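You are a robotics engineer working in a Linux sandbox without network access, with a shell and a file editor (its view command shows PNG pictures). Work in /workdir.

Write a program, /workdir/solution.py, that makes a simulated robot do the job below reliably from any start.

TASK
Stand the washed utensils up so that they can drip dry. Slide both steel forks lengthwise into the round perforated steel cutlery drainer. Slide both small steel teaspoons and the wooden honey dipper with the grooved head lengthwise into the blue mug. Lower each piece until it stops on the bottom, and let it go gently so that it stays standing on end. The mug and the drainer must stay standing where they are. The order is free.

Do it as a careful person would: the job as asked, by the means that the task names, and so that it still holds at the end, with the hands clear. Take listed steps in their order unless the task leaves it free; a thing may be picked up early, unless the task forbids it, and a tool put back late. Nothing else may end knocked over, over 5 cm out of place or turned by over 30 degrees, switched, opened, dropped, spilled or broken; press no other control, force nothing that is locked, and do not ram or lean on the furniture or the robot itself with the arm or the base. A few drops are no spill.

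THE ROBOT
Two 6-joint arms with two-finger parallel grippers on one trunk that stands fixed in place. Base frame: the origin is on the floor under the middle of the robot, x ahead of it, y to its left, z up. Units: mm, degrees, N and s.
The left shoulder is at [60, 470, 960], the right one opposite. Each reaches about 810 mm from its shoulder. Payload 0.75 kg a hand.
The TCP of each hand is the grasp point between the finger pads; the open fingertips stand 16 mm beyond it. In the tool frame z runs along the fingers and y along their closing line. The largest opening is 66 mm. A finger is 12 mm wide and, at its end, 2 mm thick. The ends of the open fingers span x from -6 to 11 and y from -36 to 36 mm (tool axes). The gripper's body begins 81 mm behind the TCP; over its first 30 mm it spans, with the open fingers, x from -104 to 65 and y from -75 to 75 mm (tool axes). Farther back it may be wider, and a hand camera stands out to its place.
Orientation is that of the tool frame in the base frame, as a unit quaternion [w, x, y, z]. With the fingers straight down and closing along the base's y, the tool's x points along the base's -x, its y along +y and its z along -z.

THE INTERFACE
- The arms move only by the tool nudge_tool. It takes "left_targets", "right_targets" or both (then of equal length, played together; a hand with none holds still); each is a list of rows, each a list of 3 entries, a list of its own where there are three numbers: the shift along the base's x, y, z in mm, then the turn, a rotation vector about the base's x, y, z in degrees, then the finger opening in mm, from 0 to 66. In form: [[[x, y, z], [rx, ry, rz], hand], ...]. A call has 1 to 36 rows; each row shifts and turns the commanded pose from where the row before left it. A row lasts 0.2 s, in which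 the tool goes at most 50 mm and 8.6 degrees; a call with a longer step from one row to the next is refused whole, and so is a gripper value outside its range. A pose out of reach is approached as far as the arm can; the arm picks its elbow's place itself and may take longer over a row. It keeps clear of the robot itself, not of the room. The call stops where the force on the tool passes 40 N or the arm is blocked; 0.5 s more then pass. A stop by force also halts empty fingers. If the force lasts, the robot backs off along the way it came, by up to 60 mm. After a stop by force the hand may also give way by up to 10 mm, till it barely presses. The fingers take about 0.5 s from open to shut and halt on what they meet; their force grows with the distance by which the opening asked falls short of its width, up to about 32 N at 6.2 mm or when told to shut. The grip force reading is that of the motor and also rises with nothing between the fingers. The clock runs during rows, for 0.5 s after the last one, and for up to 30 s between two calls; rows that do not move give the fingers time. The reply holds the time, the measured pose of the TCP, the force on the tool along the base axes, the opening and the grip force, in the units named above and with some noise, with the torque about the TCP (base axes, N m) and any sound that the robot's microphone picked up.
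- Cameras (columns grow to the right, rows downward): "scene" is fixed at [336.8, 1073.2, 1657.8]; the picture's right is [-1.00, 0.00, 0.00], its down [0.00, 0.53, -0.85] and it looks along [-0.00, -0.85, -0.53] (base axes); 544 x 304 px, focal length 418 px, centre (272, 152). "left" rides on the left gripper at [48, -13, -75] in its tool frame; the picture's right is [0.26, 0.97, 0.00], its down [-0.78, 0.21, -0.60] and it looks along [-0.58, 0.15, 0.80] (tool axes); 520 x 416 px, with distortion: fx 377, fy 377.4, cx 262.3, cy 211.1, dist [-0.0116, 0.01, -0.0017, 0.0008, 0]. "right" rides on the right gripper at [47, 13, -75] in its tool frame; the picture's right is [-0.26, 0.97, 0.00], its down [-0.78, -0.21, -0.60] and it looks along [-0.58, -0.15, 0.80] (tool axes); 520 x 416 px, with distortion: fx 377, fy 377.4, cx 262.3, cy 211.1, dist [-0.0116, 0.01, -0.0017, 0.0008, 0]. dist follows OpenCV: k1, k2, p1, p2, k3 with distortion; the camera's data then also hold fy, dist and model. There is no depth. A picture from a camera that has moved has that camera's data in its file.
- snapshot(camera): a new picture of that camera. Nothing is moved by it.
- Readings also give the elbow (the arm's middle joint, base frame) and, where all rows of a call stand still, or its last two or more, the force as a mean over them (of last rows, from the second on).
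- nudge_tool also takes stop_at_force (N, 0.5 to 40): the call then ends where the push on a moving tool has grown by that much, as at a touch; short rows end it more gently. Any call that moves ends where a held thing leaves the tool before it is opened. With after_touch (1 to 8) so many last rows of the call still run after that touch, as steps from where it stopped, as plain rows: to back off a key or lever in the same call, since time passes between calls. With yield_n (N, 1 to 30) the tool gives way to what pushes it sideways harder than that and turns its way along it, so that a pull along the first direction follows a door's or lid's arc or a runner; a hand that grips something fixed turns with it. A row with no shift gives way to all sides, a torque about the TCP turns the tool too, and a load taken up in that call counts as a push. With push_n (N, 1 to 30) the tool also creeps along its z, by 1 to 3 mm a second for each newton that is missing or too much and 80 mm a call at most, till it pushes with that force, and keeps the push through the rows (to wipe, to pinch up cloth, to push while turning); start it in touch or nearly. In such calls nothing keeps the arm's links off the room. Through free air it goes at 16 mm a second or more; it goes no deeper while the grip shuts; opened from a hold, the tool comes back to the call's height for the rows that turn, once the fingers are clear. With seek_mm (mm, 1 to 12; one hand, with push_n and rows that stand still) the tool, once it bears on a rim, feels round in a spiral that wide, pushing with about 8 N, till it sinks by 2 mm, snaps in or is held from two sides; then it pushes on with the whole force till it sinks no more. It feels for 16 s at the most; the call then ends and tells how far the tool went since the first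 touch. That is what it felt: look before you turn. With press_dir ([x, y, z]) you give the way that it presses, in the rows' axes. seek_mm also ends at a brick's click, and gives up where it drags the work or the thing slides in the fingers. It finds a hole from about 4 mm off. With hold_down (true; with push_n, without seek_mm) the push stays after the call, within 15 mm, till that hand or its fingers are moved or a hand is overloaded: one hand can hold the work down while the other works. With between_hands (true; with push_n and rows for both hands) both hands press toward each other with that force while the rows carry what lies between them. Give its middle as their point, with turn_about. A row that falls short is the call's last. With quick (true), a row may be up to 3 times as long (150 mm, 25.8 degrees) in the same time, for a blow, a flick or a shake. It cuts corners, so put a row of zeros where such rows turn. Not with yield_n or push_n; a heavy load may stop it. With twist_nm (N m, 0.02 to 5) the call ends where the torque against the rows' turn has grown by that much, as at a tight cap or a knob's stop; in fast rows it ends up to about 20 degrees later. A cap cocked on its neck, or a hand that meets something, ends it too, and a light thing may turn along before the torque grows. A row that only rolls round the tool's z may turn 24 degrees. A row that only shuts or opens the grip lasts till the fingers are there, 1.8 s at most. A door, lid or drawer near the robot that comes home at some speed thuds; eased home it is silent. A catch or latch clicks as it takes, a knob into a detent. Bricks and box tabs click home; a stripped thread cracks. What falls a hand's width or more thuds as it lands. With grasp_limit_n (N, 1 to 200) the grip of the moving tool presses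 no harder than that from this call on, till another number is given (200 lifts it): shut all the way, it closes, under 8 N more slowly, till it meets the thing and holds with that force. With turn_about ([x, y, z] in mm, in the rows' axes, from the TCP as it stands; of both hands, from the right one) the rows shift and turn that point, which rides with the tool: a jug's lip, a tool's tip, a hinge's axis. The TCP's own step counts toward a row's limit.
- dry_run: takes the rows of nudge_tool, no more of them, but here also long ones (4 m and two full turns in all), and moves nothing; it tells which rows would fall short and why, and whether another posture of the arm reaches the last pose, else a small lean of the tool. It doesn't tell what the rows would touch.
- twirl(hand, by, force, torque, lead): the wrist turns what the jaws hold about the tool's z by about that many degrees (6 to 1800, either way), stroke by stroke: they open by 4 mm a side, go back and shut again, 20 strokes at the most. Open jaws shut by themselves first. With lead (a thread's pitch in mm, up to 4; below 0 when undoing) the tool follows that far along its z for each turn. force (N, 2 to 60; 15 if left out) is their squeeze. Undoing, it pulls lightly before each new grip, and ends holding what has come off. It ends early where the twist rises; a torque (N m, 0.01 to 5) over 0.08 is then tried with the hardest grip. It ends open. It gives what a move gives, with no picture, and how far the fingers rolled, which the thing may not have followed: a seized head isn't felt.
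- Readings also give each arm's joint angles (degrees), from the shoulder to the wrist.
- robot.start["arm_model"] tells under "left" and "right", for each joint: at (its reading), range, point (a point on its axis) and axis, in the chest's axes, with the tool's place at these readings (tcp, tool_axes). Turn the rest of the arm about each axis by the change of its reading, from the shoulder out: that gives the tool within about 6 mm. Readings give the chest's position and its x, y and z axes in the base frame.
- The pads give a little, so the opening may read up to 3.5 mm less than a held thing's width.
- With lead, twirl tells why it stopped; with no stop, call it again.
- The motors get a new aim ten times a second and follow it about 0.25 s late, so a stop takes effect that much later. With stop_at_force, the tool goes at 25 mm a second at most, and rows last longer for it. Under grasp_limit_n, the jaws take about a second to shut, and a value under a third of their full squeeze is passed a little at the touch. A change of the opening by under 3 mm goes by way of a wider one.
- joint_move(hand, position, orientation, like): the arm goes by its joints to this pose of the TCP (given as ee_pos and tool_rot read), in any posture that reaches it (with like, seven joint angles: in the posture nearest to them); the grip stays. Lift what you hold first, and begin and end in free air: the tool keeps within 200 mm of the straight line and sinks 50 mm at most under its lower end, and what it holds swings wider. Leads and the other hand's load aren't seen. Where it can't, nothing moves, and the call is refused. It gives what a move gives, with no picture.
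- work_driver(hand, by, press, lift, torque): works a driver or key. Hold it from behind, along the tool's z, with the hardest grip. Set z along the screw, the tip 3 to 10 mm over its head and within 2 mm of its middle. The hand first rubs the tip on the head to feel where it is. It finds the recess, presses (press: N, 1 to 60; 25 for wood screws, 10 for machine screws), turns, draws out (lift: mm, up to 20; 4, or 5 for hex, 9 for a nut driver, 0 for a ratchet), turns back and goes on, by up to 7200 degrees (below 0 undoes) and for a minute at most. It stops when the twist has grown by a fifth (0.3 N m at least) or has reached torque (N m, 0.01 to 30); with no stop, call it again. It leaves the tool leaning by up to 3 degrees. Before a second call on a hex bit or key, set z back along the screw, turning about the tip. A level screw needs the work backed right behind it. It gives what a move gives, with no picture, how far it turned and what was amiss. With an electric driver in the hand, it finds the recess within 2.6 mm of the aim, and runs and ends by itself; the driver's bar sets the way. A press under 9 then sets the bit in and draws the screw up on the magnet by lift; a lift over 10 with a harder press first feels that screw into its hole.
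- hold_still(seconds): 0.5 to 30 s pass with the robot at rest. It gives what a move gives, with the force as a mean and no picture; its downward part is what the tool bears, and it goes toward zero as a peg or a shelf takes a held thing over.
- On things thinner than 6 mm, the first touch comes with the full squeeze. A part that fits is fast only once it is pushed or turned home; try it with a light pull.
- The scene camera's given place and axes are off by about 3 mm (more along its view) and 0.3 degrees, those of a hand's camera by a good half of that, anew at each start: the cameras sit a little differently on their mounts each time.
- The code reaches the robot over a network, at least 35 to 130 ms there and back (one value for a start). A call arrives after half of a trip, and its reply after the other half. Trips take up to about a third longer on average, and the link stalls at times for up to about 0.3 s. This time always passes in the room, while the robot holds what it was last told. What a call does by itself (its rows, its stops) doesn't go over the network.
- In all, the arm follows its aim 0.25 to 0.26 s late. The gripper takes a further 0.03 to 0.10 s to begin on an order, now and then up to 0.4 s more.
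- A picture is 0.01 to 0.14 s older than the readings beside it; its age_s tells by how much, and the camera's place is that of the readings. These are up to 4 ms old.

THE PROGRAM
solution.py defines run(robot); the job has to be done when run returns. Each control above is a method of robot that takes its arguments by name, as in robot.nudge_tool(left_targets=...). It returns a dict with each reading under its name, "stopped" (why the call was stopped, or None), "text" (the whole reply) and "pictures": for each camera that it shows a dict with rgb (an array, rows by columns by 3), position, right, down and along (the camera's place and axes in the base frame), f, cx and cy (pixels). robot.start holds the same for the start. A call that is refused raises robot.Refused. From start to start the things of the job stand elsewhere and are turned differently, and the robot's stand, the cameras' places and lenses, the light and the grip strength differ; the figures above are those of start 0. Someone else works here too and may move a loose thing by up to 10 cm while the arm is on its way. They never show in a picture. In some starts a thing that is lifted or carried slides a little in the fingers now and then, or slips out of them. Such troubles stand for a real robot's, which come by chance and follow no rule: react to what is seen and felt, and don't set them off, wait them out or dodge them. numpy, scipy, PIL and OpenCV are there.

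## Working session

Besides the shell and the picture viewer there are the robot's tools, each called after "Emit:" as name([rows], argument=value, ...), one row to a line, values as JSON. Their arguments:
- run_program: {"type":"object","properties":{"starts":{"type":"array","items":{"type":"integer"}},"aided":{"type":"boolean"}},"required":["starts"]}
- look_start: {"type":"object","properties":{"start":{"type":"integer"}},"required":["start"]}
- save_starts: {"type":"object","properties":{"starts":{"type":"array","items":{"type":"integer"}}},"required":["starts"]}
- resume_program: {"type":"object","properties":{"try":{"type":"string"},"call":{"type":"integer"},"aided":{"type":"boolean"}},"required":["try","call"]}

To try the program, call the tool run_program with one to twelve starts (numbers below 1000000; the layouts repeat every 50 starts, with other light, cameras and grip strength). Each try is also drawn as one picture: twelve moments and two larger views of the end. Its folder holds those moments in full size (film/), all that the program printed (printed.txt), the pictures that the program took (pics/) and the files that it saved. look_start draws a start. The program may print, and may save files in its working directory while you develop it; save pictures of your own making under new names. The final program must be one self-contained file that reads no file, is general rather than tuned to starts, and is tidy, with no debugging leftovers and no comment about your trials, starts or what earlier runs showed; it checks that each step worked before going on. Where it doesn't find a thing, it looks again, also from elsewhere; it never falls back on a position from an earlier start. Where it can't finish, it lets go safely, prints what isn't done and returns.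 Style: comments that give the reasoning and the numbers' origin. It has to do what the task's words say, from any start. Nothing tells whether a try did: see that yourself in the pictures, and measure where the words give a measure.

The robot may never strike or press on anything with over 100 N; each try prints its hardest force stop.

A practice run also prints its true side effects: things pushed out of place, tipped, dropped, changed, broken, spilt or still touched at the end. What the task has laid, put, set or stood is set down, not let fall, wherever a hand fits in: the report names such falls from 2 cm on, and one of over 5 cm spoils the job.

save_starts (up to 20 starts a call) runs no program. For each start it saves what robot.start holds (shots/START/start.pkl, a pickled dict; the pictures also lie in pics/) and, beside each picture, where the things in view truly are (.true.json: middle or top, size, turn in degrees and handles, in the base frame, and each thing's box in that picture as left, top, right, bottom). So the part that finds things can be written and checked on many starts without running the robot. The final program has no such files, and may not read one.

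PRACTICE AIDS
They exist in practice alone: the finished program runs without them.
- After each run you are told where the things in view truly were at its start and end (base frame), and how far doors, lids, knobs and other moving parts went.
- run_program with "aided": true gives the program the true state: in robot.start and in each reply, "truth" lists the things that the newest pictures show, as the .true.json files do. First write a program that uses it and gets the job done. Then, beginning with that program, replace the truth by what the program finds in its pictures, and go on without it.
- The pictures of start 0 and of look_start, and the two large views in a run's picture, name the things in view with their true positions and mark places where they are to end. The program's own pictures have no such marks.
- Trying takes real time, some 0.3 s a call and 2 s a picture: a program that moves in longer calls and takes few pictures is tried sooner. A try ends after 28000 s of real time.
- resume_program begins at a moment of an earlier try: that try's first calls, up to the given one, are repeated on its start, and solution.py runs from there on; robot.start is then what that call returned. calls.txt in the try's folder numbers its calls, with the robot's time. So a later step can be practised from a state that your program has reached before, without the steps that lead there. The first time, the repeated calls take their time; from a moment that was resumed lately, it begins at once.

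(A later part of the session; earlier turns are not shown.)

View /workdir/runs/034_start140/film.png

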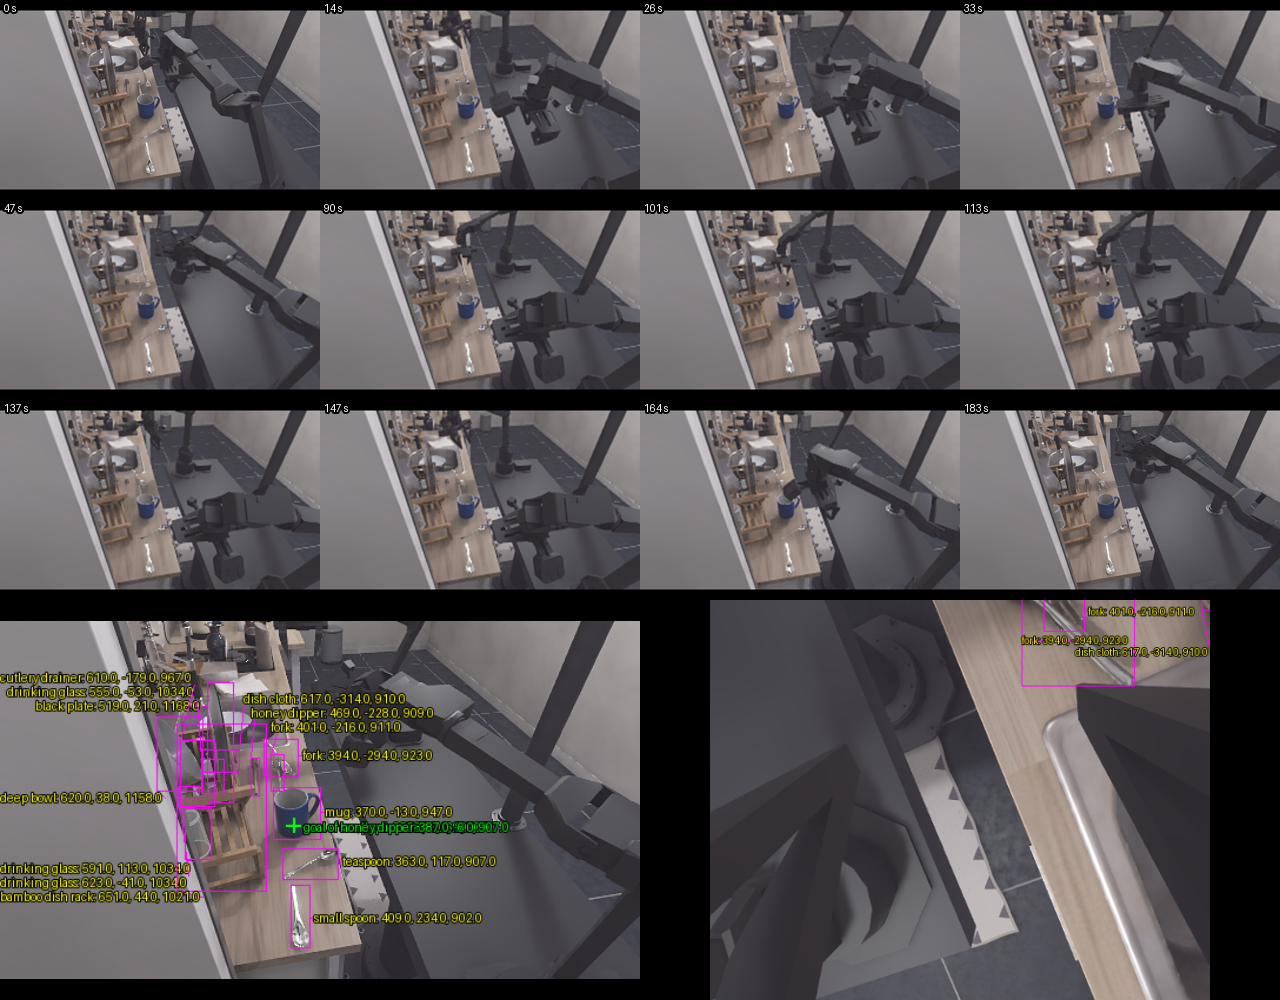

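```bash
cd /workdir; dmesg 2>/dev/null | tail -20; cat src/00_head.py src/10_geometry.py src/20_views.py
```

```text
"""Stands two forks in the cutlery drainer, and two teaspoons and a honey dipper in the mug.

1. Both hand cameras sweep the worktop. The same pictures calibrate the arms, whose readings are
   some degrees off, and show the dish rack, the two vessels and the pieces.
2. Each piece is pinched near its handle's end, raised upright and carried head down to its
   vessel, where the other hand's camera measures how it hangs over the rim.
3. It is lowered till the bottom stops it, leaning so that its handle nearly touches the rim, and
   is let go. A look into the vessel tells whether it stands.

After a setback the hand is emptied safely, the worktop is searched again and the piece gets
another try.

Units are mm, degrees and N, in the base frame unless said otherwise. The sizes of the things and
of the hand are measured in the hand cameras' pictures. Costs only rank choices: each term is
scaled so that 1 is a slight drawback, for a path as much as one more row.
"""

import contextlib
import copy
import itertools
import math
from collections import Counter
from functools import cached_property, partial

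import cv2
import numpy as np
from scipy.ndimage import distance_transform_edt, gaussian_filter1d
from scipy.spatial.distance import cdist
from scipy.spatial.transform import Rotation

# ---------------------------------------------------------------- geometry

UP = np.array([0.0, 0.0, 1.0])
COUNTER = 900.0  # worktop height; every grasp confirms it by touch
REACH = np.array([150.0, -540.0]), np.array([750.0, 420.0])  # the corners of what is searched
FINGERTIP = 16.0  # fingertips beyond the TCP, from the robot's data sheet
HOVER = 50.0  # fingertips over a piece for the close look: all of a fork is then in the picture
HOP = 30.0  # a piece that is only moved aside is lifted just over the others
ENTRY = 60.0  # a hanging piece's head over the rim, as high as the handles that stand there
PICK_OPENING = 30.0  # 9 mm to spare each side of the widest handle, yet fits between two forks
RELEASE_OPENING = 24.0  # frees the widest handle, yet stays off the ones standing beside it


def turn(axis, degrees):
    """Rotation matrix about "x", "y" or "z"."""
    c, s = math.cos(math.radians(degrees)), math.sin(math.radians(degrees))
    i, j = {"x": (1, 2), "y": (2, 0), "z": (0, 1)}[axis]
    matrix = np.eye(3)
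    matrix[i, i], matrix[i, j], matrix[j, i], matrix[j, j] = c, -s, s, c
    return matrix


def from_rotvec(degrees):
    return Rotation.from_rotvec(degrees, degrees=True).as_matrix()


def to_rotvec(matrix):
    return Rotation.from_matrix(matrix).as_rotvec(degrees=True)


def times(matrices, vectors):
    """Each matrix times its own vector."""
    return np.einsum("nij,nj->ni", matrices, vectors)


def unit(vectors):
    return vectors / (np.linalg.norm(vectors, axis=-1, keepdims=True) + 1e-12)


def level(degrees):
    """Horizontal unit vector(s) with that bearing."""
    angle = np.radians(degrees)
    return np.stack([np.cos(angle), np.sin(angle), np.zeros_like(angle)], axis=-1)


def disc(radius, spacing):
    """Level points that fill a circle round the origin evenly."""
    return np.vstack([reach * level(np.linspace(0, 360, int(6.3 * reach / spacing) + 1, False))
                      for reach in np.arange(0, radius, spacing)])


def bearing(vector):
    """Its direction seen from above, from x toward y."""
    return math.degrees(math.atan2(vector[1], vector[0]))


def frame(x, toward):
    """Axes with that x, and with z as near to `toward` as can be."""
    y = unit(np.cross(toward, x))
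    return np.column_stack([x, y, np.cross(x, y)])


class Pose:
    """A frame: its origin and its axes (as columns) in the parent frame."""

    def __init__(self, at, axes):
        self.at, self.axes = np.asarray(at, float), axes

    def __matmul__(self, other):
        return Pose(self.out(other.at), self.axes @ other.axes)

    def inverse(self):
        return Pose(-self.at @ self.axes, self.axes.T)

    def out(self, points):
        return np.asarray(points, float) @ self.axes.T + self.at

    def into(self, points):
        return (np.asarray(points, float) - self.at) @ self.axes

    def shifted(self, by):
        return Pose(self.at + by, self.axes)


class Kinematics:
    """Closed-form model of one arm. Link lengths are those of robot.start["arm_model"]."""

    UPPER_ARM = np.array([60.0, 0.0, 300.0])
    FOREARM = 300.0
    HAND = 199.8

    def __init__(self, side, start):
        model = start["arm_model"][side]
        self.sign = 1.0 if side == "right" else -1.0  # the left arm mirrors the right
        self.shoulder = np.add(model["point"][1], start["chest position"])
        # The third of the seven listed joints is locked.
        self.low, self.high = np.delete(model["range"], 2, axis=0).T

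    def pose(self, q):
        upper = turn("z", self.sign * q[0]) @ turn("y", q[1])
        fore = upper @ turn("y", q[2])
        axes = fore @ turn("z", self.sign * q[3]) @ turn("y", q[4]) @ turn("z", self.sign * q[5])
        wrist = self.shoulder + upper @ self.UPPER_ARM + fore[:, 2] * self.FOREARM
        return Pose(wrist + axes[:, 2] * self.HAND, axes)

    def joints(self, pose):
        """Elbow-up joint angles for a tool pose; beyond reach, those of the stretched arm."""
        wrist = pose.at - pose.axes[:, 2] * self.HAND - self.shoulder
        upper, fore = np.linalg.norm(self.UPPER_ARM), self.FOREARM
        cosine = min(1.0, max(-1.0, (wrist @ wrist - upper ** 2 - fore ** 2) / (2 * upper * fore)))
        bend = math.acos(cosine)
        crank = math.atan2(self.UPPER_ARM[0], self.UPPER_ARM[2])
        waist = bearing(wrist)
        lift = math.degrees(math.atan2(math.hypot(*wrist[:2]), wrist[2]) - crank
                            - math.atan2(fore * math.sin(bend), upper + fore * cosine))
        elbow = math.degrees(bend + crank)
        rest = (turn("z", waist) @ turn("y", lift + elbow)).T @ pose.axes
        return np.array([self.sign * waist, lift, elbow, self.sign * bearing(rest[:, 2]),
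                         math.degrees(math.acos(min(1.0, max(-1.0, rest[2, 2])))),
                         self.sign * bearing([-rest[2, 0], rest[2, 1]])])

    def room(self, pose):
        """Degrees left to the nearest joint limit, straight wrist or stretched elbow. At 30
        degrees the elbow has only 8 mm of reach to spare, and the arm's sag can use that up."""
        q = self.joints(pose)
        return min((q - self.low).min(), (self.high - q).min(), q[2] - 30.0, q[4] - 12.0)

    def flank(self, pose):
        """To which side of the arm the fingers point, as 1 or -1. With a piece upright, the
        wrist's stops keep the hand from getting to the other side."""
        return math.copysign(1, self.joints(pose)[3])


# ---------------------------------------------------------------- pictures and self-calibration

# Corners of one finger in tool axes, y counted from its pad; traced in the hand pictures.
FINGER = np.array([[7.5, 0, 16], [-5, 0, 16], [7.5, 2, 16], [-5, 2, 16],
                   [29, 1, -50], [-28, 1, -50], [29, 25, -50], [-28, 25, -50]], float)
BLURS = (4.0, 2.0, 0.7)  # px; outlines are fitted from coarse to fine


class View:
    """One hand-camera picture, undistorted, with the arm readings that go with it."""

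    def __init__(self, picture, arm):
        self.arm, self.joints = arm, arm.model.joints(arm.reading)
        given = Pose(picture["position"], np.column_stack(
            [picture["right"], picture["down"], picture["along"]]))
        self.mount = arm.reading.inverse() @ given
        self.focal = np.array([picture["f"], picture.get("fy", picture["f"])])
        self.centre = np.array([picture["cx"], picture["cy"]])
        lens = np.array([[self.focal[0], 0, self.centre[0]],
                         [0, self.focal[1], self.centre[1]], [0, 0, 1]])
        self.rgb = cv2.undistort(np.ascontiguousarray(picture["rgb"], np.uint8), lens,
                                 np.array(picture.get("dist", np.zeros(5)), float))
        self.gap = arm.gap

    def tool(self, errors=None):
        errors = self.arm.errors if errors is None else errors
        return self.arm.model.pose(self.joints + errors[:6])

    def eye(self, errors=None):
        """The camera in the tool frame."""
        errors = self.arm.errors if errors is None else errors
        return self.mount @ Pose(errors[6:9], from_rotvec(errors[9:]))

    def camera(self, errors=None):
        return self.tool(errors) @ self.eye(errors)

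    def pixels(self, points, camera=None):
        seen = (camera or self.camera()).into(points)
        return seen[..., :2] / np.maximum(seen[..., 2:], 1.0) * self.focal + self.centre

    def rays(self, pixels):
        return np.column_stack([(pixels - self.centre) / self.focal, np.ones(len(pixels))])

    @cached_property
    def free(self):
        """0 on the fingers and at the picture's border, else 1."""
        mask = np.zeros(self.rgb.shape[:2], np.uint8)
        mask[1:-1, 1:-1] = 1
        for side in (-1, 1):
            corners = (FINGER + [0, self.gap / 2, 0]) * [1, side, 1]
            cv2.fillConvexPoly(mask, cv2.convexHull(np.int32(self.pixels(corners, self.eye()))), 0)
        return np.float32(cv2.erode(mask, np.ones((9, 9), np.uint8)))

    def sample(self, image, pixels):
        """The image's values at a 2-d array of pixels; 0 outside the picture."""
        return cv2.remap(image, np.float32(pixels), None, cv2.INTER_LINEAR)

    @cached_property
    def logs(self):
        """Log brightness per colour; the 5 keeps the grain of dark places from being blown up."""
        return np.log(cv2.GaussianBlur(np.float32(self.rgb), (0, 0), 0.7) + 5)

    @cached_property
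    def warmth(self):
        """log(red / blue): shadows leave it alone, and a colour cast only adds a constant."""
        return cv2.GaussianBlur(self.logs[..., 0] - self.logs[..., 2], (0, 0), 0.8)

    @cached_property
    def edges(self):
        """Per blur width: edge direction as (cos 2a, sin 2a) times a strength that saturates
        near 1, so faint outlines count like glints and clutter averages out; then `free`."""
        along = cross = power = 0.0
        for channel in (self.logs.mean(axis=2), 3 * self.warmth):
            dx, dy = (cv2.Scharr(channel, -1, *order) / 32 for order in ((1, 0), (0, 1)))
            along, cross = along + dx * dx - dy * dy, cross + 2 * dx * dy
            power = power + dx * dx + dy * dy
        # Slopes under 2.5 % a pixel are the camera's grain or the wood's.
        scale = self.free / (2 * cv2.GaussianBlur(power, (0, 0), 2.0) + 0.025 ** 2)
        return {blur: np.dstack([cv2.GaussianBlur(along * scale, (0, 0), blur),
                                 cv2.GaussianBlur(cross * scale, (0, 0), blur), self.free])
                for blur in BLURS}

    @cached_property
    def features(self):
        """Rays and RootSIFT descriptors; the low threshold picks up the wood's grain."""
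        grey = cv2.cvtColor(self.rgb, cv2.COLOR_RGB2GRAY)
        mask = cv2.erode(np.uint8(self.free), np.ones((13, 13), np.uint8))
        points, marks = cv2.SIFT_create(1200, contrastThreshold=0.012).detectAndCompute(grey, mask)
        if len(points) < 2:
            return np.zeros((0, 3)), np.zeros((0, 128))
        return (self.rays(np.array([point.pt for point in points])),
                np.sqrt(marks / marks.sum(axis=1, keepdims=True)))

    def grain(self, cells):
        """The wood's fine pattern at a grid of points 1 mm apart; 0 where no wood shows."""
        pixels = self.pixels(cells)
        tint = cv2.GaussianBlur(self.sample(self.warmth, pixels), (0, 0), 1.5) - self.arm.wood
        wood = (self.sample(self.free, pixels) > 0.99) & (np.abs(tint) < 0.06)  # half of STEEL
        wood = cv2.erode(np.float32(wood), np.ones((7, 7), np.uint8))
        light = self.sample(self.logs.mean(axis=2), pixels)
        fine, coarse = (cv2.GaussianBlur(light * wood, (0, 0), blur)
                        / (cv2.GaussianBlur(wood, (0, 0), blur) + 1e-6) for blur in (1, 4))
        # The streaks differ by about 2 % in brightness; a shadow's edge is to count no more.
        return np.tanh((fine - coarse) / 0.02) * wood

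    def without(self, outline):
        """A copy in which the edges on and within a closed 3-d outline are wiped out."""
        keep, pixels = np.ones_like(self.free), [np.int32(self.pixels(outline))]
        cv2.fillPoly(keep, pixels, 0)
        cv2.polylines(keep, pixels, True, 0, 8)
        view = copy.copy(self)
        view.edges = {blur: field * np.dstack([keep, keep, self.free])
                      for blur, field in self.edges.items()}
        return view

    def against(self, other, motion):
        """A copy with only the edges that another picture from the same place lacks. Its camera
        is moved by `motion`, which brings the thing that has moved to a common place."""
        view = copy.copy(self)
        view.edges = {blur: field - other.edges[blur] * np.float32([1, 1, 0])
                      for blur, field in self.edges.items()}
        view.mount = self.tool().inverse() @ motion @ self.tool() @ self.mount
        return view


def robust_fit(misfit, start, spread, scales):
    """Gauss-Newton fit with Gaussian priors and a Cauchy loss that narrows step by step.

    misfit(x) gives the residuals and their weights."""
    x = np.array(start, float)
    for scale in scales:
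        residual, weight = misfit(x)
        weight = weight / np.sqrt(scale ** 2 + residual ** 2)
        slope = np.column_stack([(misfit(x + 1e-3 * step)[0] - residual) * 1e3 * weight
                                 for step in np.eye(len(x))])
        x -= np.linalg.solve(slope.T @ slope + np.diag(spread ** -2.0),
                             slope.T @ (residual * weight) + x * spread ** -2.0)
    return x


class Calibration:
    """Finds by how much the hands truly lie off their readings.

    The error behaves like a fixed offset of each joint plus a slightly shifted camera mount.
    Those twelve numbers per arm are first chosen so that rays to the same feature in different
    pictures meet. That leaves each arm up to 20 mm off as a whole. The wood's grain then takes
    this out: seen from anywhere, by either arm, it has to fall on the same place of the worktop."""

    # Expected sizes: six joints (degrees), the mount's shift (mm) and its turn (degrees).
    SPREAD = np.array([1.0, 0.5, 0.7, 4, 4, 4, 2, 2, 2.5, 0.2, 0.2, 0.2])
    PATCH = 50  # mm; spans some ten streaks of grain

    def __init__(self, arms, views):
        self.arms, self.views = arms, views
        self.pairs = list(itertools.combinations(range(len(views)), 2))

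    def feature_matches(self):
        """Yields two views' numbers, a ray in each, and a weight."""
        for one, two in self.pairs:
            (rays, marks), (other_rays, other_marks) = (self.views[k].features for k in (one, two))
            camera, other = (self.views[k].camera() for k in (one, two))
            # SIFT copes with views up to 45 degrees apart, and rays need some baseline to meet.
            if (min(len(rays), len(other_rays)) < 10 or camera.axes[:, 2] @ other.axes[:, 2] < 0.7
                    or np.linalg.norm(camera.at - other.at) < 25):
                continue
            likeness = marks @ other_marks.T
            best = likeness.argmax(axis=1)
            second, first = np.partition(likeness, -2, axis=1)[:, -2:].T
            good = np.flatnonzero((1 - first < 0.6 * (1 - second))  # Lowe's ratio test, squared
                                  & (likeness.argmax(axis=0)[best] == np.arange(len(best))))
            # Matches of one pair share its reading noise, so a pair counts as 15 at most.
            for k in good if len(good) >= 10 else ():
                yield one, two, rays[k], other_rays[best[k]], min(1, (15 / len(good)) ** 0.5)

    def grain_matches(self, reach):
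        """Likewise for patches of grain, sought so many mm around. The weight is a matrix, since
        a patch tells its place far better across the streaks than along them."""
        x, y = np.mgrid[REACH[0][0]:REACH[1][0], REACH[0][1]:REACH[1][1]]
        cells, size = np.dstack([x, y, np.full_like(x, COUNTER)]), self.PATCH
        grains = [view.grain(cells) for view in self.views]
        corners = list(itertools.product(*(range(reach, n - size - reach, 30) for n in x.shape)))
        shown = [{(i, j) for i, j in corners if np.mean(grain[i:i + size, j:j + size] != 0) > 0.5}
                 for grain in grains]
        for one, two in self.pairs:
            for i, j in sorted(shown[one] & shown[two]):
                fits = cv2.matchTemplate(
                    grains[two][i - reach:i + size + reach, j - reach:j + size + reach],
                    grains[one][i:i + size, j:j + size], cv2.TM_CCORR_NORMED)
                if fits.max() < 0.4:
                    continue
                # The middle and the spread of the peak's top give the shift and how sure it is.
                top = np.maximum(fits - 0.8 * fits.max(), 0)
                shifts, shares = np.argwhere(top) - reach, top[top > 0]
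                spread = np.cov(shifts.T, aweights=shares, ddof=0) + 0.2 * np.eye(2)
                middle = cells[i + size // 2, j + size // 2]
                places = middle, middle + np.append(np.average(shifts, 0, shares), 0)
                yield (one, two, *(self.views[k].camera().into(place)
                                   for k, place in zip((one, two), places)),
                       0.5 * np.linalg.inv(np.linalg.cholesky(spread)))

    def fit(self, features, grain, scales):
        """Sets the arms' errors by those matches; gives how many grain matches then agree."""
        tables = [[np.array(column) for column in zip(*matches)] for matches in (features, grain)]

        def misfit(x):
            errors = dict(zip(self.arms, x.reshape(-1, 12)))
            cameras = [view.camera(errors[view.arm]) for view in self.views]
            at, axes = np.array([c.at for c in cameras]), np.array([c.axes for c in cameras])
            one, two, rays, other_rays, weight = tables[0]
            a, b = times(axes[one], rays), times(axes[two], other_rays)
            across_a, across_b = np.cross(at[one] - at[two], a), np.cross(at[one] - at[two], b)
            pixels = (self.views[0].focal[0] * (across_a * b).sum(1)  # Sampson's distance
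                      / np.sqrt((across_a ** 2 + across_b ** 2).sum(1)))
            if not grain:
                return pixels, weight
            one, two, rays, other_rays, weights = tables[1]
            a, b = times(axes[one], rays), times(axes[two], other_rays)
            apart = (at[one] + a * (COUNTER - at[one, 2:]) / a[:, 2:]
                     - at[two] - b * (COUNTER - at[two, 2:]) / b[:, 2:])
            return (np.append(pixels, times(weights, apart[:, :2])),
                    np.append(weight, np.ones(2 * len(grain))))

        x = robust_fit(misfit, np.concatenate([arm.errors for arm in self.arms]),
                       np.tile(self.SPREAD, len(self.arms)), scales)
        for arm, errors in zip(self.arms, x.reshape(-1, 12)):
            arm.errors = errors
        return int((np.abs(misfit(x)[0][len(features):]).reshape(-1, 2).max(axis=1) < 1).sum())

    def solve(self):
        """Fits from coarse to fine, and gives how many grain matches agree in the end."""
        features, agreeing = list(self.feature_matches()), 0
        if features:
            self.fit(features, [], (30, 20, 12, 8, 5, 3, 2, 1.5, 1, 0.7))
            for reach, scales in ((24, (10, 6, 4, 2, 1, 0.7)), (12, (1, 0.7, 0.7))):
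                agreeing = self.fit(features, list(self.grain_matches(reach)), scales)
        return agreeing
```

```bash
cd /workdir && cat src/30_things.py
```

```text
# ---------------------------------------------------------------- finding the things

# Warmth (see View.warmth) less that of the worktop; a property of the material, not the light.
STEEL, BEECH, BAMBOO, BLUE = -0.12, 0.075, 0.18, -0.6


class Shape:
    """A utensil, measured in close-up pictures. Its frame has the origin under the handle's end,
    x toward the head and z up as it lies. Rows: x, half width, half thickness, height."""

    def __init__(self, name, warmth, grips, middles, rows):
        self.name, self.warmth, self.rows = name, warmth, np.array(rows, float)
        self.grips = grips  # x of grips that keep the fingers over the rim, the best first
        self.middles = middles  # likewise of grips by which it can be moved aside
        self.length = self.rows[-1, 0]
        self.flatness = 1 - self.rows[1, 2] / self.rows[1, 1]  # of the handle; 0 if it is round
        self.stations = np.linspace(0, self.length, 50)

    def face_down(self):
        """The same turned over, at the slope at which its weight rests lowest."""
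        x, wide, thick, height = self.rows.T
        heights = np.outer(np.linspace(-0.2, 0.2, 81), x) - height
        heights -= (heights - thick).min(axis=1, keepdims=True)
        height = heights[(heights @ (wide * np.gradient(x))).argmin()]
        return Shape(self.name, self.warmth, self.grips, self.middles,
                     np.column_stack([x, wide, thick, height]))

    def section(self, x):
        """Half width, half thickness and height at x."""
        return [np.interp(x, self.rows[:, 0], column) for column in self.rows.T[1:]]

    def spine(self, x=None):
        """Points on the middle line."""
        x = self.stations if x is None else np.asarray(x, float)
        return np.stack([x, 0 * x, self.section(x)[2]], axis=-1)

    @cached_property
    def balls(self):
        """Spheres (x, y, z, radius) along both edges and the middle, for clearances."""
        x = np.linspace(0, self.length, 21)
        wide, thick, height = self.section(x)
        return np.unique(np.vstack([np.column_stack([x, side * (wide - thick), height, thick])
                                    for side in (-1, 0, 1)]), axis=0)

    def outline(self, at, axes, eye):
        """Closed silhouettes as seen from eye, one for each of many poses."""
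        # The points crowd at both ends, which alone tell where the piece is lengthwise.
        x = np.append(self.stations[:-3], self.length - np.linspace(7, 0, 11))
        spine = self.spine(x) @ axes.transpose(0, 2, 1) + at[:, None]
        side = unit(np.cross(axes[:, :, 0], at - eye))
        away = np.cross(side, axes[:, :, 0])
        wide, thick, _ = self.section(x)
        reach = np.hypot(np.outer((side * axes[:, :, 1]).sum(1), wide),
                         np.outer((side * axes[:, :, 2]).sum(1), thick))[..., None]
        # Seen at a slant, the silhouette of a tapering part wanders round its cross-section.
        slant = (spine - eye) @ axes[:, :, :1] / ((spine - eye) @ away[..., None])
        sine = np.clip(np.gradient(thick, x)[:, None] * slant, -0.8, 0.8)
        spine = spine + thick[:, None] * sine * away[:, None]
        reach = reach * np.sqrt(1 - sine ** 2) * side[:, None]
        head, end = (np.linspace(0.7, -0.7, count)[:, None] for count in (5, 15))
        return np.concatenate([spine + reach, spine[:, -1:] + head * reach[:, -1:],
                               (spine - reach)[:, ::-1], spine[:, :1] - end * reach[:, :1]], axis=1)

    def stencils(self, yaw, cell):
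        """Plan-view kernels: the inside less a band around it, and the outline's direction."""
        half = int((self.length / 2 + 10) / cell)
        grid = np.mgrid[-half:half + 1, -half:half + 1].transpose(1, 2, 0) * cell
        x, y = grid @ level(yaw)[:2], np.abs(grid @ level(yaw + 90)[:2])
        outside = np.maximum(y - self.section(x + self.length / 2)[0], np.abs(x) - self.length / 2)
        inside = np.clip(0.5 - outside / cell, 0, 1)
        band = np.clip((3 - np.abs(outside - 5)) / cell, 0, 1)
        normal = np.gradient(inside, axis=0) + 1j * np.gradient(inside, axis=1)
        edge = normal * np.exp(1j * np.angle(normal)) / np.abs(normal).sum()
        return np.float32([inside / inside.sum() - band / band.sum(), edge.real, edge.imag])


FORK = Shape("fork", STEEL, (20, 14, 28, 36), (98, 113, 78, 58), [
    (0, 3.5, 1.5, 2), (4, 5.5, 1.5, 2), (30, 5.3, 1.5, 4), (80, 3.9, 1.5, 9.5), (106, 2.8, 1.5, 12),
    (112, 3.3, 1.5, 12), (120, 7.3, 1.5, 11), (132, 11, 1.5, 7), (145, 12.4, 1.5, 3),
    (160, 12.4, 1, 2), (178, 11.7, 1, 10), (195, 11, 1, 20)])
# Pinched at its high, thin neck, this one rolls on its bowl; so the lower places come first.
DEEP_SPOON = Shape("teaspoon", STEEL, (14, 20, 26), (45, 58, 70, 81), [
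    (0, 2, 1, 2), (3, 4.5, 1, 2), (40, 3.6, 1, 6), (62, 2.6, 1, 10), (84, 2.2, 1, 13),
    (92, 2.9, 1, 12.5), (97, 8.1, 2, 11), (105, 13.4, 4, 9), (115, 14.6, 4, 8), (125, 13, 4, 8),
    (134, 8.8, 2, 9), (140, 3, 1, 9)])
FLAT_SPOON = Shape("teaspoon", STEEL, (14, 20, 26), (70, 81, 56, 42), [
    (0, 2, 1, 2), (5, 4.3, 1, 2), (62, 4.6, 1, 2), (80, 6.4, 1, 2), (93, 9, 1, 3),
    (108, 13.7, 2, 4), (122, 15.5, 2, 4), (132, 13.5, 2, 4), (138, 8, 1, 5), (140, 3, 1, 5)])
DIPPER = Shape("honey dipper", BEECH, (22, 14, 30, 38), (79, 92, 63, 47), [
    (0, 3, 3, 4), (3, 3.7, 3.7, 4), (121, 3.7, 3.7, 11), (123, 9, 9, 11), (130, 12, 12, 12),
    (148, 12, 12, 13), (153, 8, 8, 13), (158, 3, 3, 13.5)])
SHAPES = [FORK, DEEP_SPOON, FLAT_SPOON, DIPPER]
FALLEN = [FORK.face_down(), DEEP_SPOON.face_down()]  # the others look much alike either way up


class Piece:
    """A utensil at a pose, and how well the pictures bear that out."""

    def __init__(self, shape, pose, score=0.0):
        self.shape, self.pose, self.score = shape, pose, score
        self.spine = pose.out(shape.spine())
        self.middle = self.spine.mean(axis=0)

    def moved(self, by):
        return Piece(self.shape, by @ self.pose, self.score)

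    def balls(self):
        return np.column_stack([self.pose.out(self.shape.balls[:, :3]), self.shape.balls[:, 3]])

    def lowest(self):
        return (self.balls() @ [0, 0, 1, -1]).min()

    def hand(self, x, tilt=0.0, roll=0.0):
        """The hand that straddles the lying piece at x, fingertips on the worktop."""
        axes, grip = hand_axes(bearing(self.pose.axes[:, 0]), tilt, roll), self.shape.spine(x)
        return Pose(self.pose.out(grip) - axes[:, 2] * (grip[2] / axes[2, 2] + FINGERTIP), axes)

    def overlaps(self, other):
        """Whether two finds are the same thing; crossing ones share less than half their length."""
        return np.mean(cdist(self.spine, other.spine).min(axis=1) < 14) > 0.5


def outline_score(views, outline, blur):
    """How well closed 3-d outlines lie on edges of their own direction: 0 by chance, 1 at best.

    outline(eye) gives an array of candidates by points by 3."""
    total = seen = 0.0
    for view in views:
        camera = view.camera()
        pixels = view.pixels(outline(camera.at), camera)
        field = view.sample(view.edges[blur], pixels)
        u, v = np.moveaxis(np.roll(pixels, 1, axis=1) - np.roll(pixels, -1, axis=1), 2, 0)
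        total += (((v * v - u * u) * field[..., 0] - 2 * u * v * field[..., 1])
                  / (u * u + v * v + 1e-9)).mean(axis=1)
        seen += field[..., 2].mean(axis=1)
    return total / (seen + 0.3)  # a glimpse of a short arc must not win


def fit_outline(views, outline, start, steps, doubt=lambda x: 0.0):
    """Narrowing grid search over the numbers x of outline(x, eye); gives x and its score.

    doubt(x) is taken off the score of unlikely numbers."""
    grid = np.array(list(itertools.product(*([0, -step, step] if step else [0] for step in steps))))
    x = np.array(start, float)
    if not views:
        return x, 0.0
    for blur, shrink in zip(np.repeat(BLURS, 3), (1, 1, 0.7, 0.5, 0.5, 0.35, 0.25, 0.15, 0.1)):
        tries = x + grid * shrink
        scores = outline_score(views, partial(outline, tries), blur) - doubt(tries)
        x = tries[scores.argmax()]
    return x, float(scores.max())


def search_outline(views, outline, grid, steps, count, doubt=lambda x: 0.0):
    """The best of so many fits, begun at the best rows of a grid that are well apart."""
    if not views:
        return grid[0], 0.0
    scores = np.concatenate([outline_score(views, partial(outline, part), BLURS[1]) - doubt(part)
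                             for part in np.array_split(grid, len(grid) // 2000 + 1)])
    fits = []
    for _ in range(count):
        guess = grid[scores.argmax()]
        scores[(np.abs(grid - guess) <= 4 * np.array(steps)).all(axis=1)] = -1
        fits.append(fit_outline(views, outline, guess, steps, doubt))
    note("   fits", *[f"{x} {score:.2f}" for x, score in sorted(fits, key=lambda fit: -fit[1])[:3]])
    return max(fits, key=lambda fit: fit[1])


def fit_hanging(views, held, tool):
    """Fits a piece in the pinch of a tool that is at that pose, give or take 9 mm sideways.
    It may have slid along its length, swung about the closing line or rolled over.

    Gives the piece in tool axes, and how far aside the tool seems to be."""
    grip, along = held.spine[np.abs(held.spine[:, 0]).argmin()], held.pose.axes[:, 0]

    def poses(x):
        # x: the tool's shift in x and y, then the slide, the swing and the roll.
        swing = from_rotvec(x[:, 3:4] * [0, 1, 0]) @ from_rotvec(x[:, 4:] * along)
        slid = held.pose.at - grip + x[:, 2:3] * along
        return grip + times(swing, slid), swing @ held.pose.axes

    def outline(x, eye):
        at, axes = poses(x)
        return held.shape.outline(tool.out(at) + x[:, :3] * [1, 1, 0], tool.axes @ axes, eye)

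    def doubt(x):  # the list holds what a sound grip may be off by
        return 0.01 * np.log1p((x / [4, 4, 6, 4, 30]) ** 2).sum(axis=1)

    aside = np.arange(-9, 10, 3.0)
    grid = itertools.product(aside, aside, (-10, 0, 10, 20), range(-50, 51, 2), (-90, 0, 90, 180))
    x, score = search_outline(views, outline, np.array(list(grid)), [1.5, 1.5, 2, 1, 0], 5, doubt)
    return (Piece(held.shape, Pose(*(part[0] for part in poses(x[None]))), score),
            x[:3] * [1, 1, 0])


def seeing(views, points):
    """Those views that show at least a third of the points."""
    return [view for view in views
            if view.sample(view.free, view.pixels(points[None])).mean() > 0.33]


def fit_lying(views, shape, middle, yaw, known=False):
    """Fits a piece that lies flat about there. If that pose is known from earlier views, its
    height is kept, and a shift has to pay for itself with a better fit."""

    def poses(x):
        axes = Rotation.from_euler("z", x[:, 3:], degrees=True).as_matrix()
        return x[:, :3] - axes[:, :, 0] * shape.length / 2, axes

    def doubt(x):
        if known:
            return 0.01 * np.log1p(((x[:, :3] - middle) ** 2).sum(axis=1) / 2 ** 2)
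        return 0.02 * np.maximum(0, COUNTER - 2 - x[:, 2])  # nothing lies under the worktop

    x, score = fit_outline(views, lambda x, eye: shape.outline(*poses(x), eye),
                           [*middle, yaw], [2.5, 2.5, 0 if known else 3, 2], doubt)
    return Piece(shape, Pose(*(part[0] for part in poses(x[None]))), score)


class Plan:
    """The worktop from above: per cell the median warmth of all views, less the wood's.

    What lies flat comes out sharp; what is tall falls elsewhere in each view and fades."""

    CELL = 2.0
    UNSEEN = -0.3  # stands in as the warmth of cells that no view shows; cold like the floor

    def __init__(self, views, vessels):
        low, high = REACH
        x, y = np.mgrid[low[0]:high[0]:self.CELL, low[1]:high[1]:self.CELL]
        self.views, self.points = views, np.dstack([x, y, np.full_like(x, COUNTER + 6)])
        layers, edges = [], 0j
        for view in views:
            pixels = view.pixels(self.points)
            field = view.edges[BLURS[1]].copy()
            for vessel in vessels:
                cv2.fillConvexPoly(field, cv2.convexHull(np.int32(view.pixels(vessel.hull()))), 0)
            field = view.sample(field, pixels)
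            layers.append(np.ma.array(view.sample(view.warmth, pixels) - view.arm.wood,
                                      mask=field[..., 2] < 0.99))
            # The chain rule carries each edge's normal from the picture into the plan.
            normal = np.sqrt(field[..., 0] + 1j * field[..., 1])
            dx, dy = ((step * normal.conj()).real for step in np.gradient(pixels @ [1, 1j]))
            edges += np.abs(normal) ** 2 * np.exp(2j * np.arctan2(dy, dx))
        layers = np.ma.stack(layers)
        self.warmth = np.ma.median(layers, axis=0).filled(self.UNSEEN)
        self.edges = edges / (layers.count(axis=0) + 0.5)

    def morph(self, mask, how, width):
        size = int(width / self.CELL) | 1
        kernel = cv2.getStructuringElement(cv2.MORPH_ELLIPSE, (size, size))
        return cv2.morphologyEx(np.uint8(mask), how, kernel) > 0

    @cached_property
    def bare(self):
        """Cells that are nearer to the wood's warmth than to that of any piece."""
        return self.morph(np.abs(cv2.blur(self.warmth, (3, 3))) < 0.045, cv2.MORPH_OPEN, 10)

    @cached_property
    def worktop(self):
        """Bare wood and what lies on it or over its edge, but no broad patch (sink, floor)."""
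        broad = self.morph(self.warmth < 0.4 * STEEL, cv2.MORPH_OPEN, 50)
        return self.morph(self.bare, cv2.MORPH_DILATE, 60) & ~self.morph(broad, cv2.MORPH_DILATE, 6)

    def corner(self):
        """The worktop's front left corner, within 10 mm; stray wood-like patches are ignored."""
        x, y, _ = self.points[self.bare].T
        return np.array([np.percentile(x, 1), np.percentile(y, 99) + 10, COUNTER])

    def likeness(self, warmth):
        """1 where a cell of the worktop has that colour, 0 on wood and off the worktop."""
        near, weight = (cv2.GaussianBlur(np.float32(layer), (0, 0), 15 / self.CELL)
                        for layer in (self.warmth * self.bare, self.bare))
        share = (self.warmth - near / (weight + 0.02)) / warmth
        return np.clip(1.6 * share - 0.2, 0, 1) * self.worktop * (self.warmth < 0.75 * BAMBOO)

    def candidates(self, shape, count):
        """The few places where colour and edges fit a shape best, as (colour, middle, yaw)."""
        maps = np.float32([self.likeness(shape.warmth), self.edges.real, self.edges.imag])
        best, colours, yaws = np.zeros(maps.shape)
        for yaw in range(0, 360, 4):
            colour, *edge = (cv2.filter2D(layer, -1, stencil, borderType=cv2.BORDER_CONSTANT)
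                             for layer, stencil in zip(maps, shape.stencils(yaw, self.CELL)))
            score = (colour + 5 * sum(edge)) * self.worktop  # blurred edges reach only 0.25
            better = score > best
            best[better], colours[better], yaws[better] = score[better], colour[better], yaw
        for _ in range(count):
            cell = np.unravel_index(best.argmax(), best.shape)
            yield colours[cell], np.append(self.points[cell][:2], COUNTER), yaws[cell]
            offset = (self.points - self.points[cell]) @ turn("z", yaws[cell])
            best[(np.abs(offset[..., 0]) < shape.length / 2) & (np.abs(offset[..., 1]) < 12)] = 0

    def pieces(self, shapes):
        """Everything that looks like a utensil, likeliest first, each by its best-fitting shape."""
        finds, kept, off_worktop = [], [], self.distances(self.worktop)
        for shape in shapes:
            for colour, middle, yaw in self.candidates(shape, 7):
                if colour > 0.25:  # steel mirrors the wood, so only a part of it need look cold
                    line = middle + np.outer(shape.stations - shape.length / 2, level(yaw))
                    finds.append(fit_lying(seeing(self.views, line), shape, middle, yaw))
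                    finds[-1].score *= (colour * np.mean(off_worktop(finds[-1].spine) < 15)) ** 0.5
        # A spoon's outline also fits a part of a fork, so the longer shape gets a slight lead.
        for piece in sorted(finds, key=lambda piece: -piece.score * piece.shape.length ** 0.3):
            if piece.score > 0.2 and not any(piece.overlaps(other) for other in kept):
                kept.append(piece)
        return kept

    def distances(self, mask):
        """A function that gives the horizontal distance of points from the masked cells."""
        field = self.CELL * (distance_transform_edt(~mask) - distance_transform_edt(mask))
        if not mask.any():
            field[:] = 1000.0

        def distance(points):
            cells = np.rint((points[..., :2] - self.points[0, 0, :2]) / self.CELL).astype(int)
            cells = np.clip(cells, 0, np.array(mask.shape) - 1)
            return field[cells[..., 0], cells[..., 1]]

        return distance

    @cached_property
    def rack(self):
        """Footprint of the bamboo dish rack with all that lies behind it; None unless the outer
        corners of both its feet, 240 mm apart, are seen. Its taller parts smear out behind them."""
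        bamboo = self.morph(self.warmth > 0.75 * BAMBOO, cv2.MORPH_OPEN, 6)
        _, patches = cv2.connectedComponents(np.uint8(self.morph(bamboo, cv2.MORPH_DILATE, 12)))
        areas = np.bincount(patches.ravel(), bamboo.ravel()) * self.CELL ** 2
        points = self.points[bamboo & (areas[patches] > 1000)]  # more than the dipper's head
        if not len(points):
            return None
        feet = points[points[:, 0] < points[:, 0].min() + 100]
        left, right = (feet[(feet @ level(toward)).argmax()] for toward in (135, -135))
        note("rack", np.linalg.norm(left - right), bearing(left - right) - 90, (left + right) / 2)
        if abs(np.linalg.norm(left - right) - 240) > 30:
            return None
        offset = (self.points - (left + right) / 2) @ turn("z", bearing(left - right) - 90)
        # The upper rails overhang the feet by about 10 mm.
        return np.maximum.accumulate((offset[..., 0] > -12) & (np.abs(offset[..., 1]) < 133))


class Vessel:
    """The mug or the drainer: an upright cylinder that is found by its rim."""

    def __init__(self, name, radius, height, depth, wanted):
        self.name, self.radius, self.inside = name, radius, radius - 2.5
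        self.height, self.depth = height, depth
        self.wanted = wanted  # names of the pieces that belong in it
        self.ring = radius * level(np.arange(0, 360, 7.5))
        self.rim = None  # middle of the opening
        self.seen_by = None  # the arm whose camera measured the rim last
        self.handle = None  # bearing of a blue handle
        self.contents = []  # pieces, placed relative to the rim

    def hull(self):
        return self.rim + np.vstack([self.ring, self.ring - self.height * UP])

    def find(self, views):
        """The rim's middle, or None. Clutter scores up to 0.25, so a rim at a new place has to
        reach 0.31, and one where it was seen before less."""
        known = self.rim is not None
        low, high = (self.rim - 120, self.rim + 120) if known else REACH
        heights = self.rim[2] + np.array([-6, 0, 6]) if known else [COUNTER + self.height]
        grid = np.array(list(itertools.product(
            np.arange(low[0], high[0], 4), np.arange(low[1], high[1], 4), heights)))

        def doubt(x):
            return 0.12 * (np.tanh(((x - self.rim) ** 2).sum(axis=1) / 30 ** 2) if known else 1)

        rim, score = search_outline(views, lambda x, eye: x[:, None] + self.ring,
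                                    grid, [3, 3, 3], 3, doubt)
        return rim if score > 0.19 else None

    def changes(self, pairs, tools):
        """Views of what moved with a hand that went from each of those poses to the next between
        a pair of pictures. Each camera is up to 6 mm off; it is put right by the rim it shows."""
        for pair, poses in zip(pairs, zip(tools, tools[1:])):
            rim = self.find(pair)
            if rim is not None:
                sight = unit(rim - pair[0].camera().at)
                across = np.cross(sight, np.cross(self.rim - rim, sight))
                for view, other, pose in zip(pair, pair[::-1], poses):
                    yield view.against(other, (tools[0] @ pose.inverse()).shifted(across))

    def fit_standing(self, views, piece):
        """Fits a piece that stands head down in the vessel, most likely as it did before."""
        shape = piece.shape
        # At a lean of 20 degrees, 1.07 times the depth lies between the bottom and the rim.
        tip, rest = shape.spine([shape.length, shape.length - 1.07 * self.depth])
        own = frame(unit(rest - tip), UP)

        def poses(x):
            # x: the foot's place and its height over the bottom, where the handle passes the
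            # rim's level, and the roll about the line between the two.
            foot = x[:, :3] - self.depth * UP
            along = unit(np.insert(x[:, 3:5], 2, 0, axis=1) - foot)
            side = unit(np.cross(UP, along))
            roll = from_rotvec(x[:, 5:] * [1, 0, 0])
            axes = np.stack([along, side, np.cross(along, side)], axis=2) @ roll @ own.T
            return foot - axes @ tip, axes

        def outline(x, eye):
            eye = eye - self.rim
            points = shape.outline(*poses(x), eye)
            through = points + (eye - points) * (points[..., 2:] / (points[..., 2:] - eye[2]))
            hidden = (points[..., 2] < 0) & (np.linalg.norm(through, axis=2) > self.inside - 2)
            return self.rim + np.where(hidden[..., None], 0, points)  # such points score nothing

        def doubt(x):
            at, axes = poses(x)
            moved = np.linalg.norm(at - piece.pose.at, axis=1) + np.linalg.norm(
                at + axes @ tip - piece.spine[-1], axis=1)
            return 0.06 * np.tanh(moved / 50) + 0.003 * np.abs(x[:, 2])

        grid = np.array([(*foot, 0, *(self.inside - 2) * level(turned)[:2], roll)
                         for foot in disc(self.inside - 4, self.inside / 5)[:, :2]
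                         for turned in range(0, 360, 4) for roll in (0, 90, 180)])
        x, score = search_outline(views, outline, grid, [3, 3, 1.5, 1, 1, 20], 3, doubt)
        return Piece(shape, Pose(*(part[0] for part in poses(x[None]))), score)

    def find_contents(self, views):
        """Refits the pieces, the plainest first; its edges then cannot be taken for another's."""
        left, self.contents = self.contents, []
        while left:
            before, piece = max(((piece, self.fit_standing(views, piece)) for piece in left),
                                key=lambda pair: pair[1].score)
            left.remove(before)
            self.contents.append(piece)
            at, axes = piece.pose.at[None] + self.rim, piece.pose.axes[None]
            views = [view.without(piece.shape.outline(at, axes, view.camera().at)[0])
                     for view in views]

    def find_handle(self, views):
        """The handle is where a column 32 mm outside the wall looks blue from all sides."""
        bearings = np.arange(0, 360, 5.0)
        columns = (self.rim + (self.radius + 32) * level(bearings)[:, None]
                   - np.outer([30, 38, 46], UP))
        blue = bare = 0.0
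        for view in views:
            pixels = view.pixels(columns)
            warmth = view.sample(view.warmth, pixels) - view.arm.wood
            blue += view.sample(view.free, pixels) * (warmth < 0.7 * BLUE)
            bare += view.sample(view.free, pixels) * (warmth > 0.4 * STEEL)
        self.handle = bearings[gaussian_filter1d((blue - bare).sum(1), 1.5, mode="wrap").argmax()]

    def distance(self, points):
        """From the vessel taken as solid, with its handle and what stands in it."""
        offset = points - self.rim
        aside = np.linalg.norm(offset[:, :2], axis=1) - self.radius
        if self.handle is not None:
            ear = offset - (self.radius + 20) * level(self.handle)
            aside = np.minimum(aside, np.linalg.norm(ear[:, :2], axis=1) - 18)
        above = offset[:, 2]
        distance = np.where((aside > 0) & (above > 0), np.hypot(aside, above),
                            np.maximum(aside, above))
        for piece in self.contents:
            distance = np.minimum(distance, cdist(offset, piece.spine[:25:3]).min(axis=1) - 4)
        return distance


def wood_warmth(views):
    """The worktop's warmth in one camera: it fills most of the brighter half of the survey."""
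    light = np.concatenate([view.logs[view.free > 0][::20, 0] for view in views])
    warmth = np.concatenate([view.warmth[view.free > 0][::20] for view in views])
    return float(np.median(warmth[light > np.percentile(light, 70)]))
```

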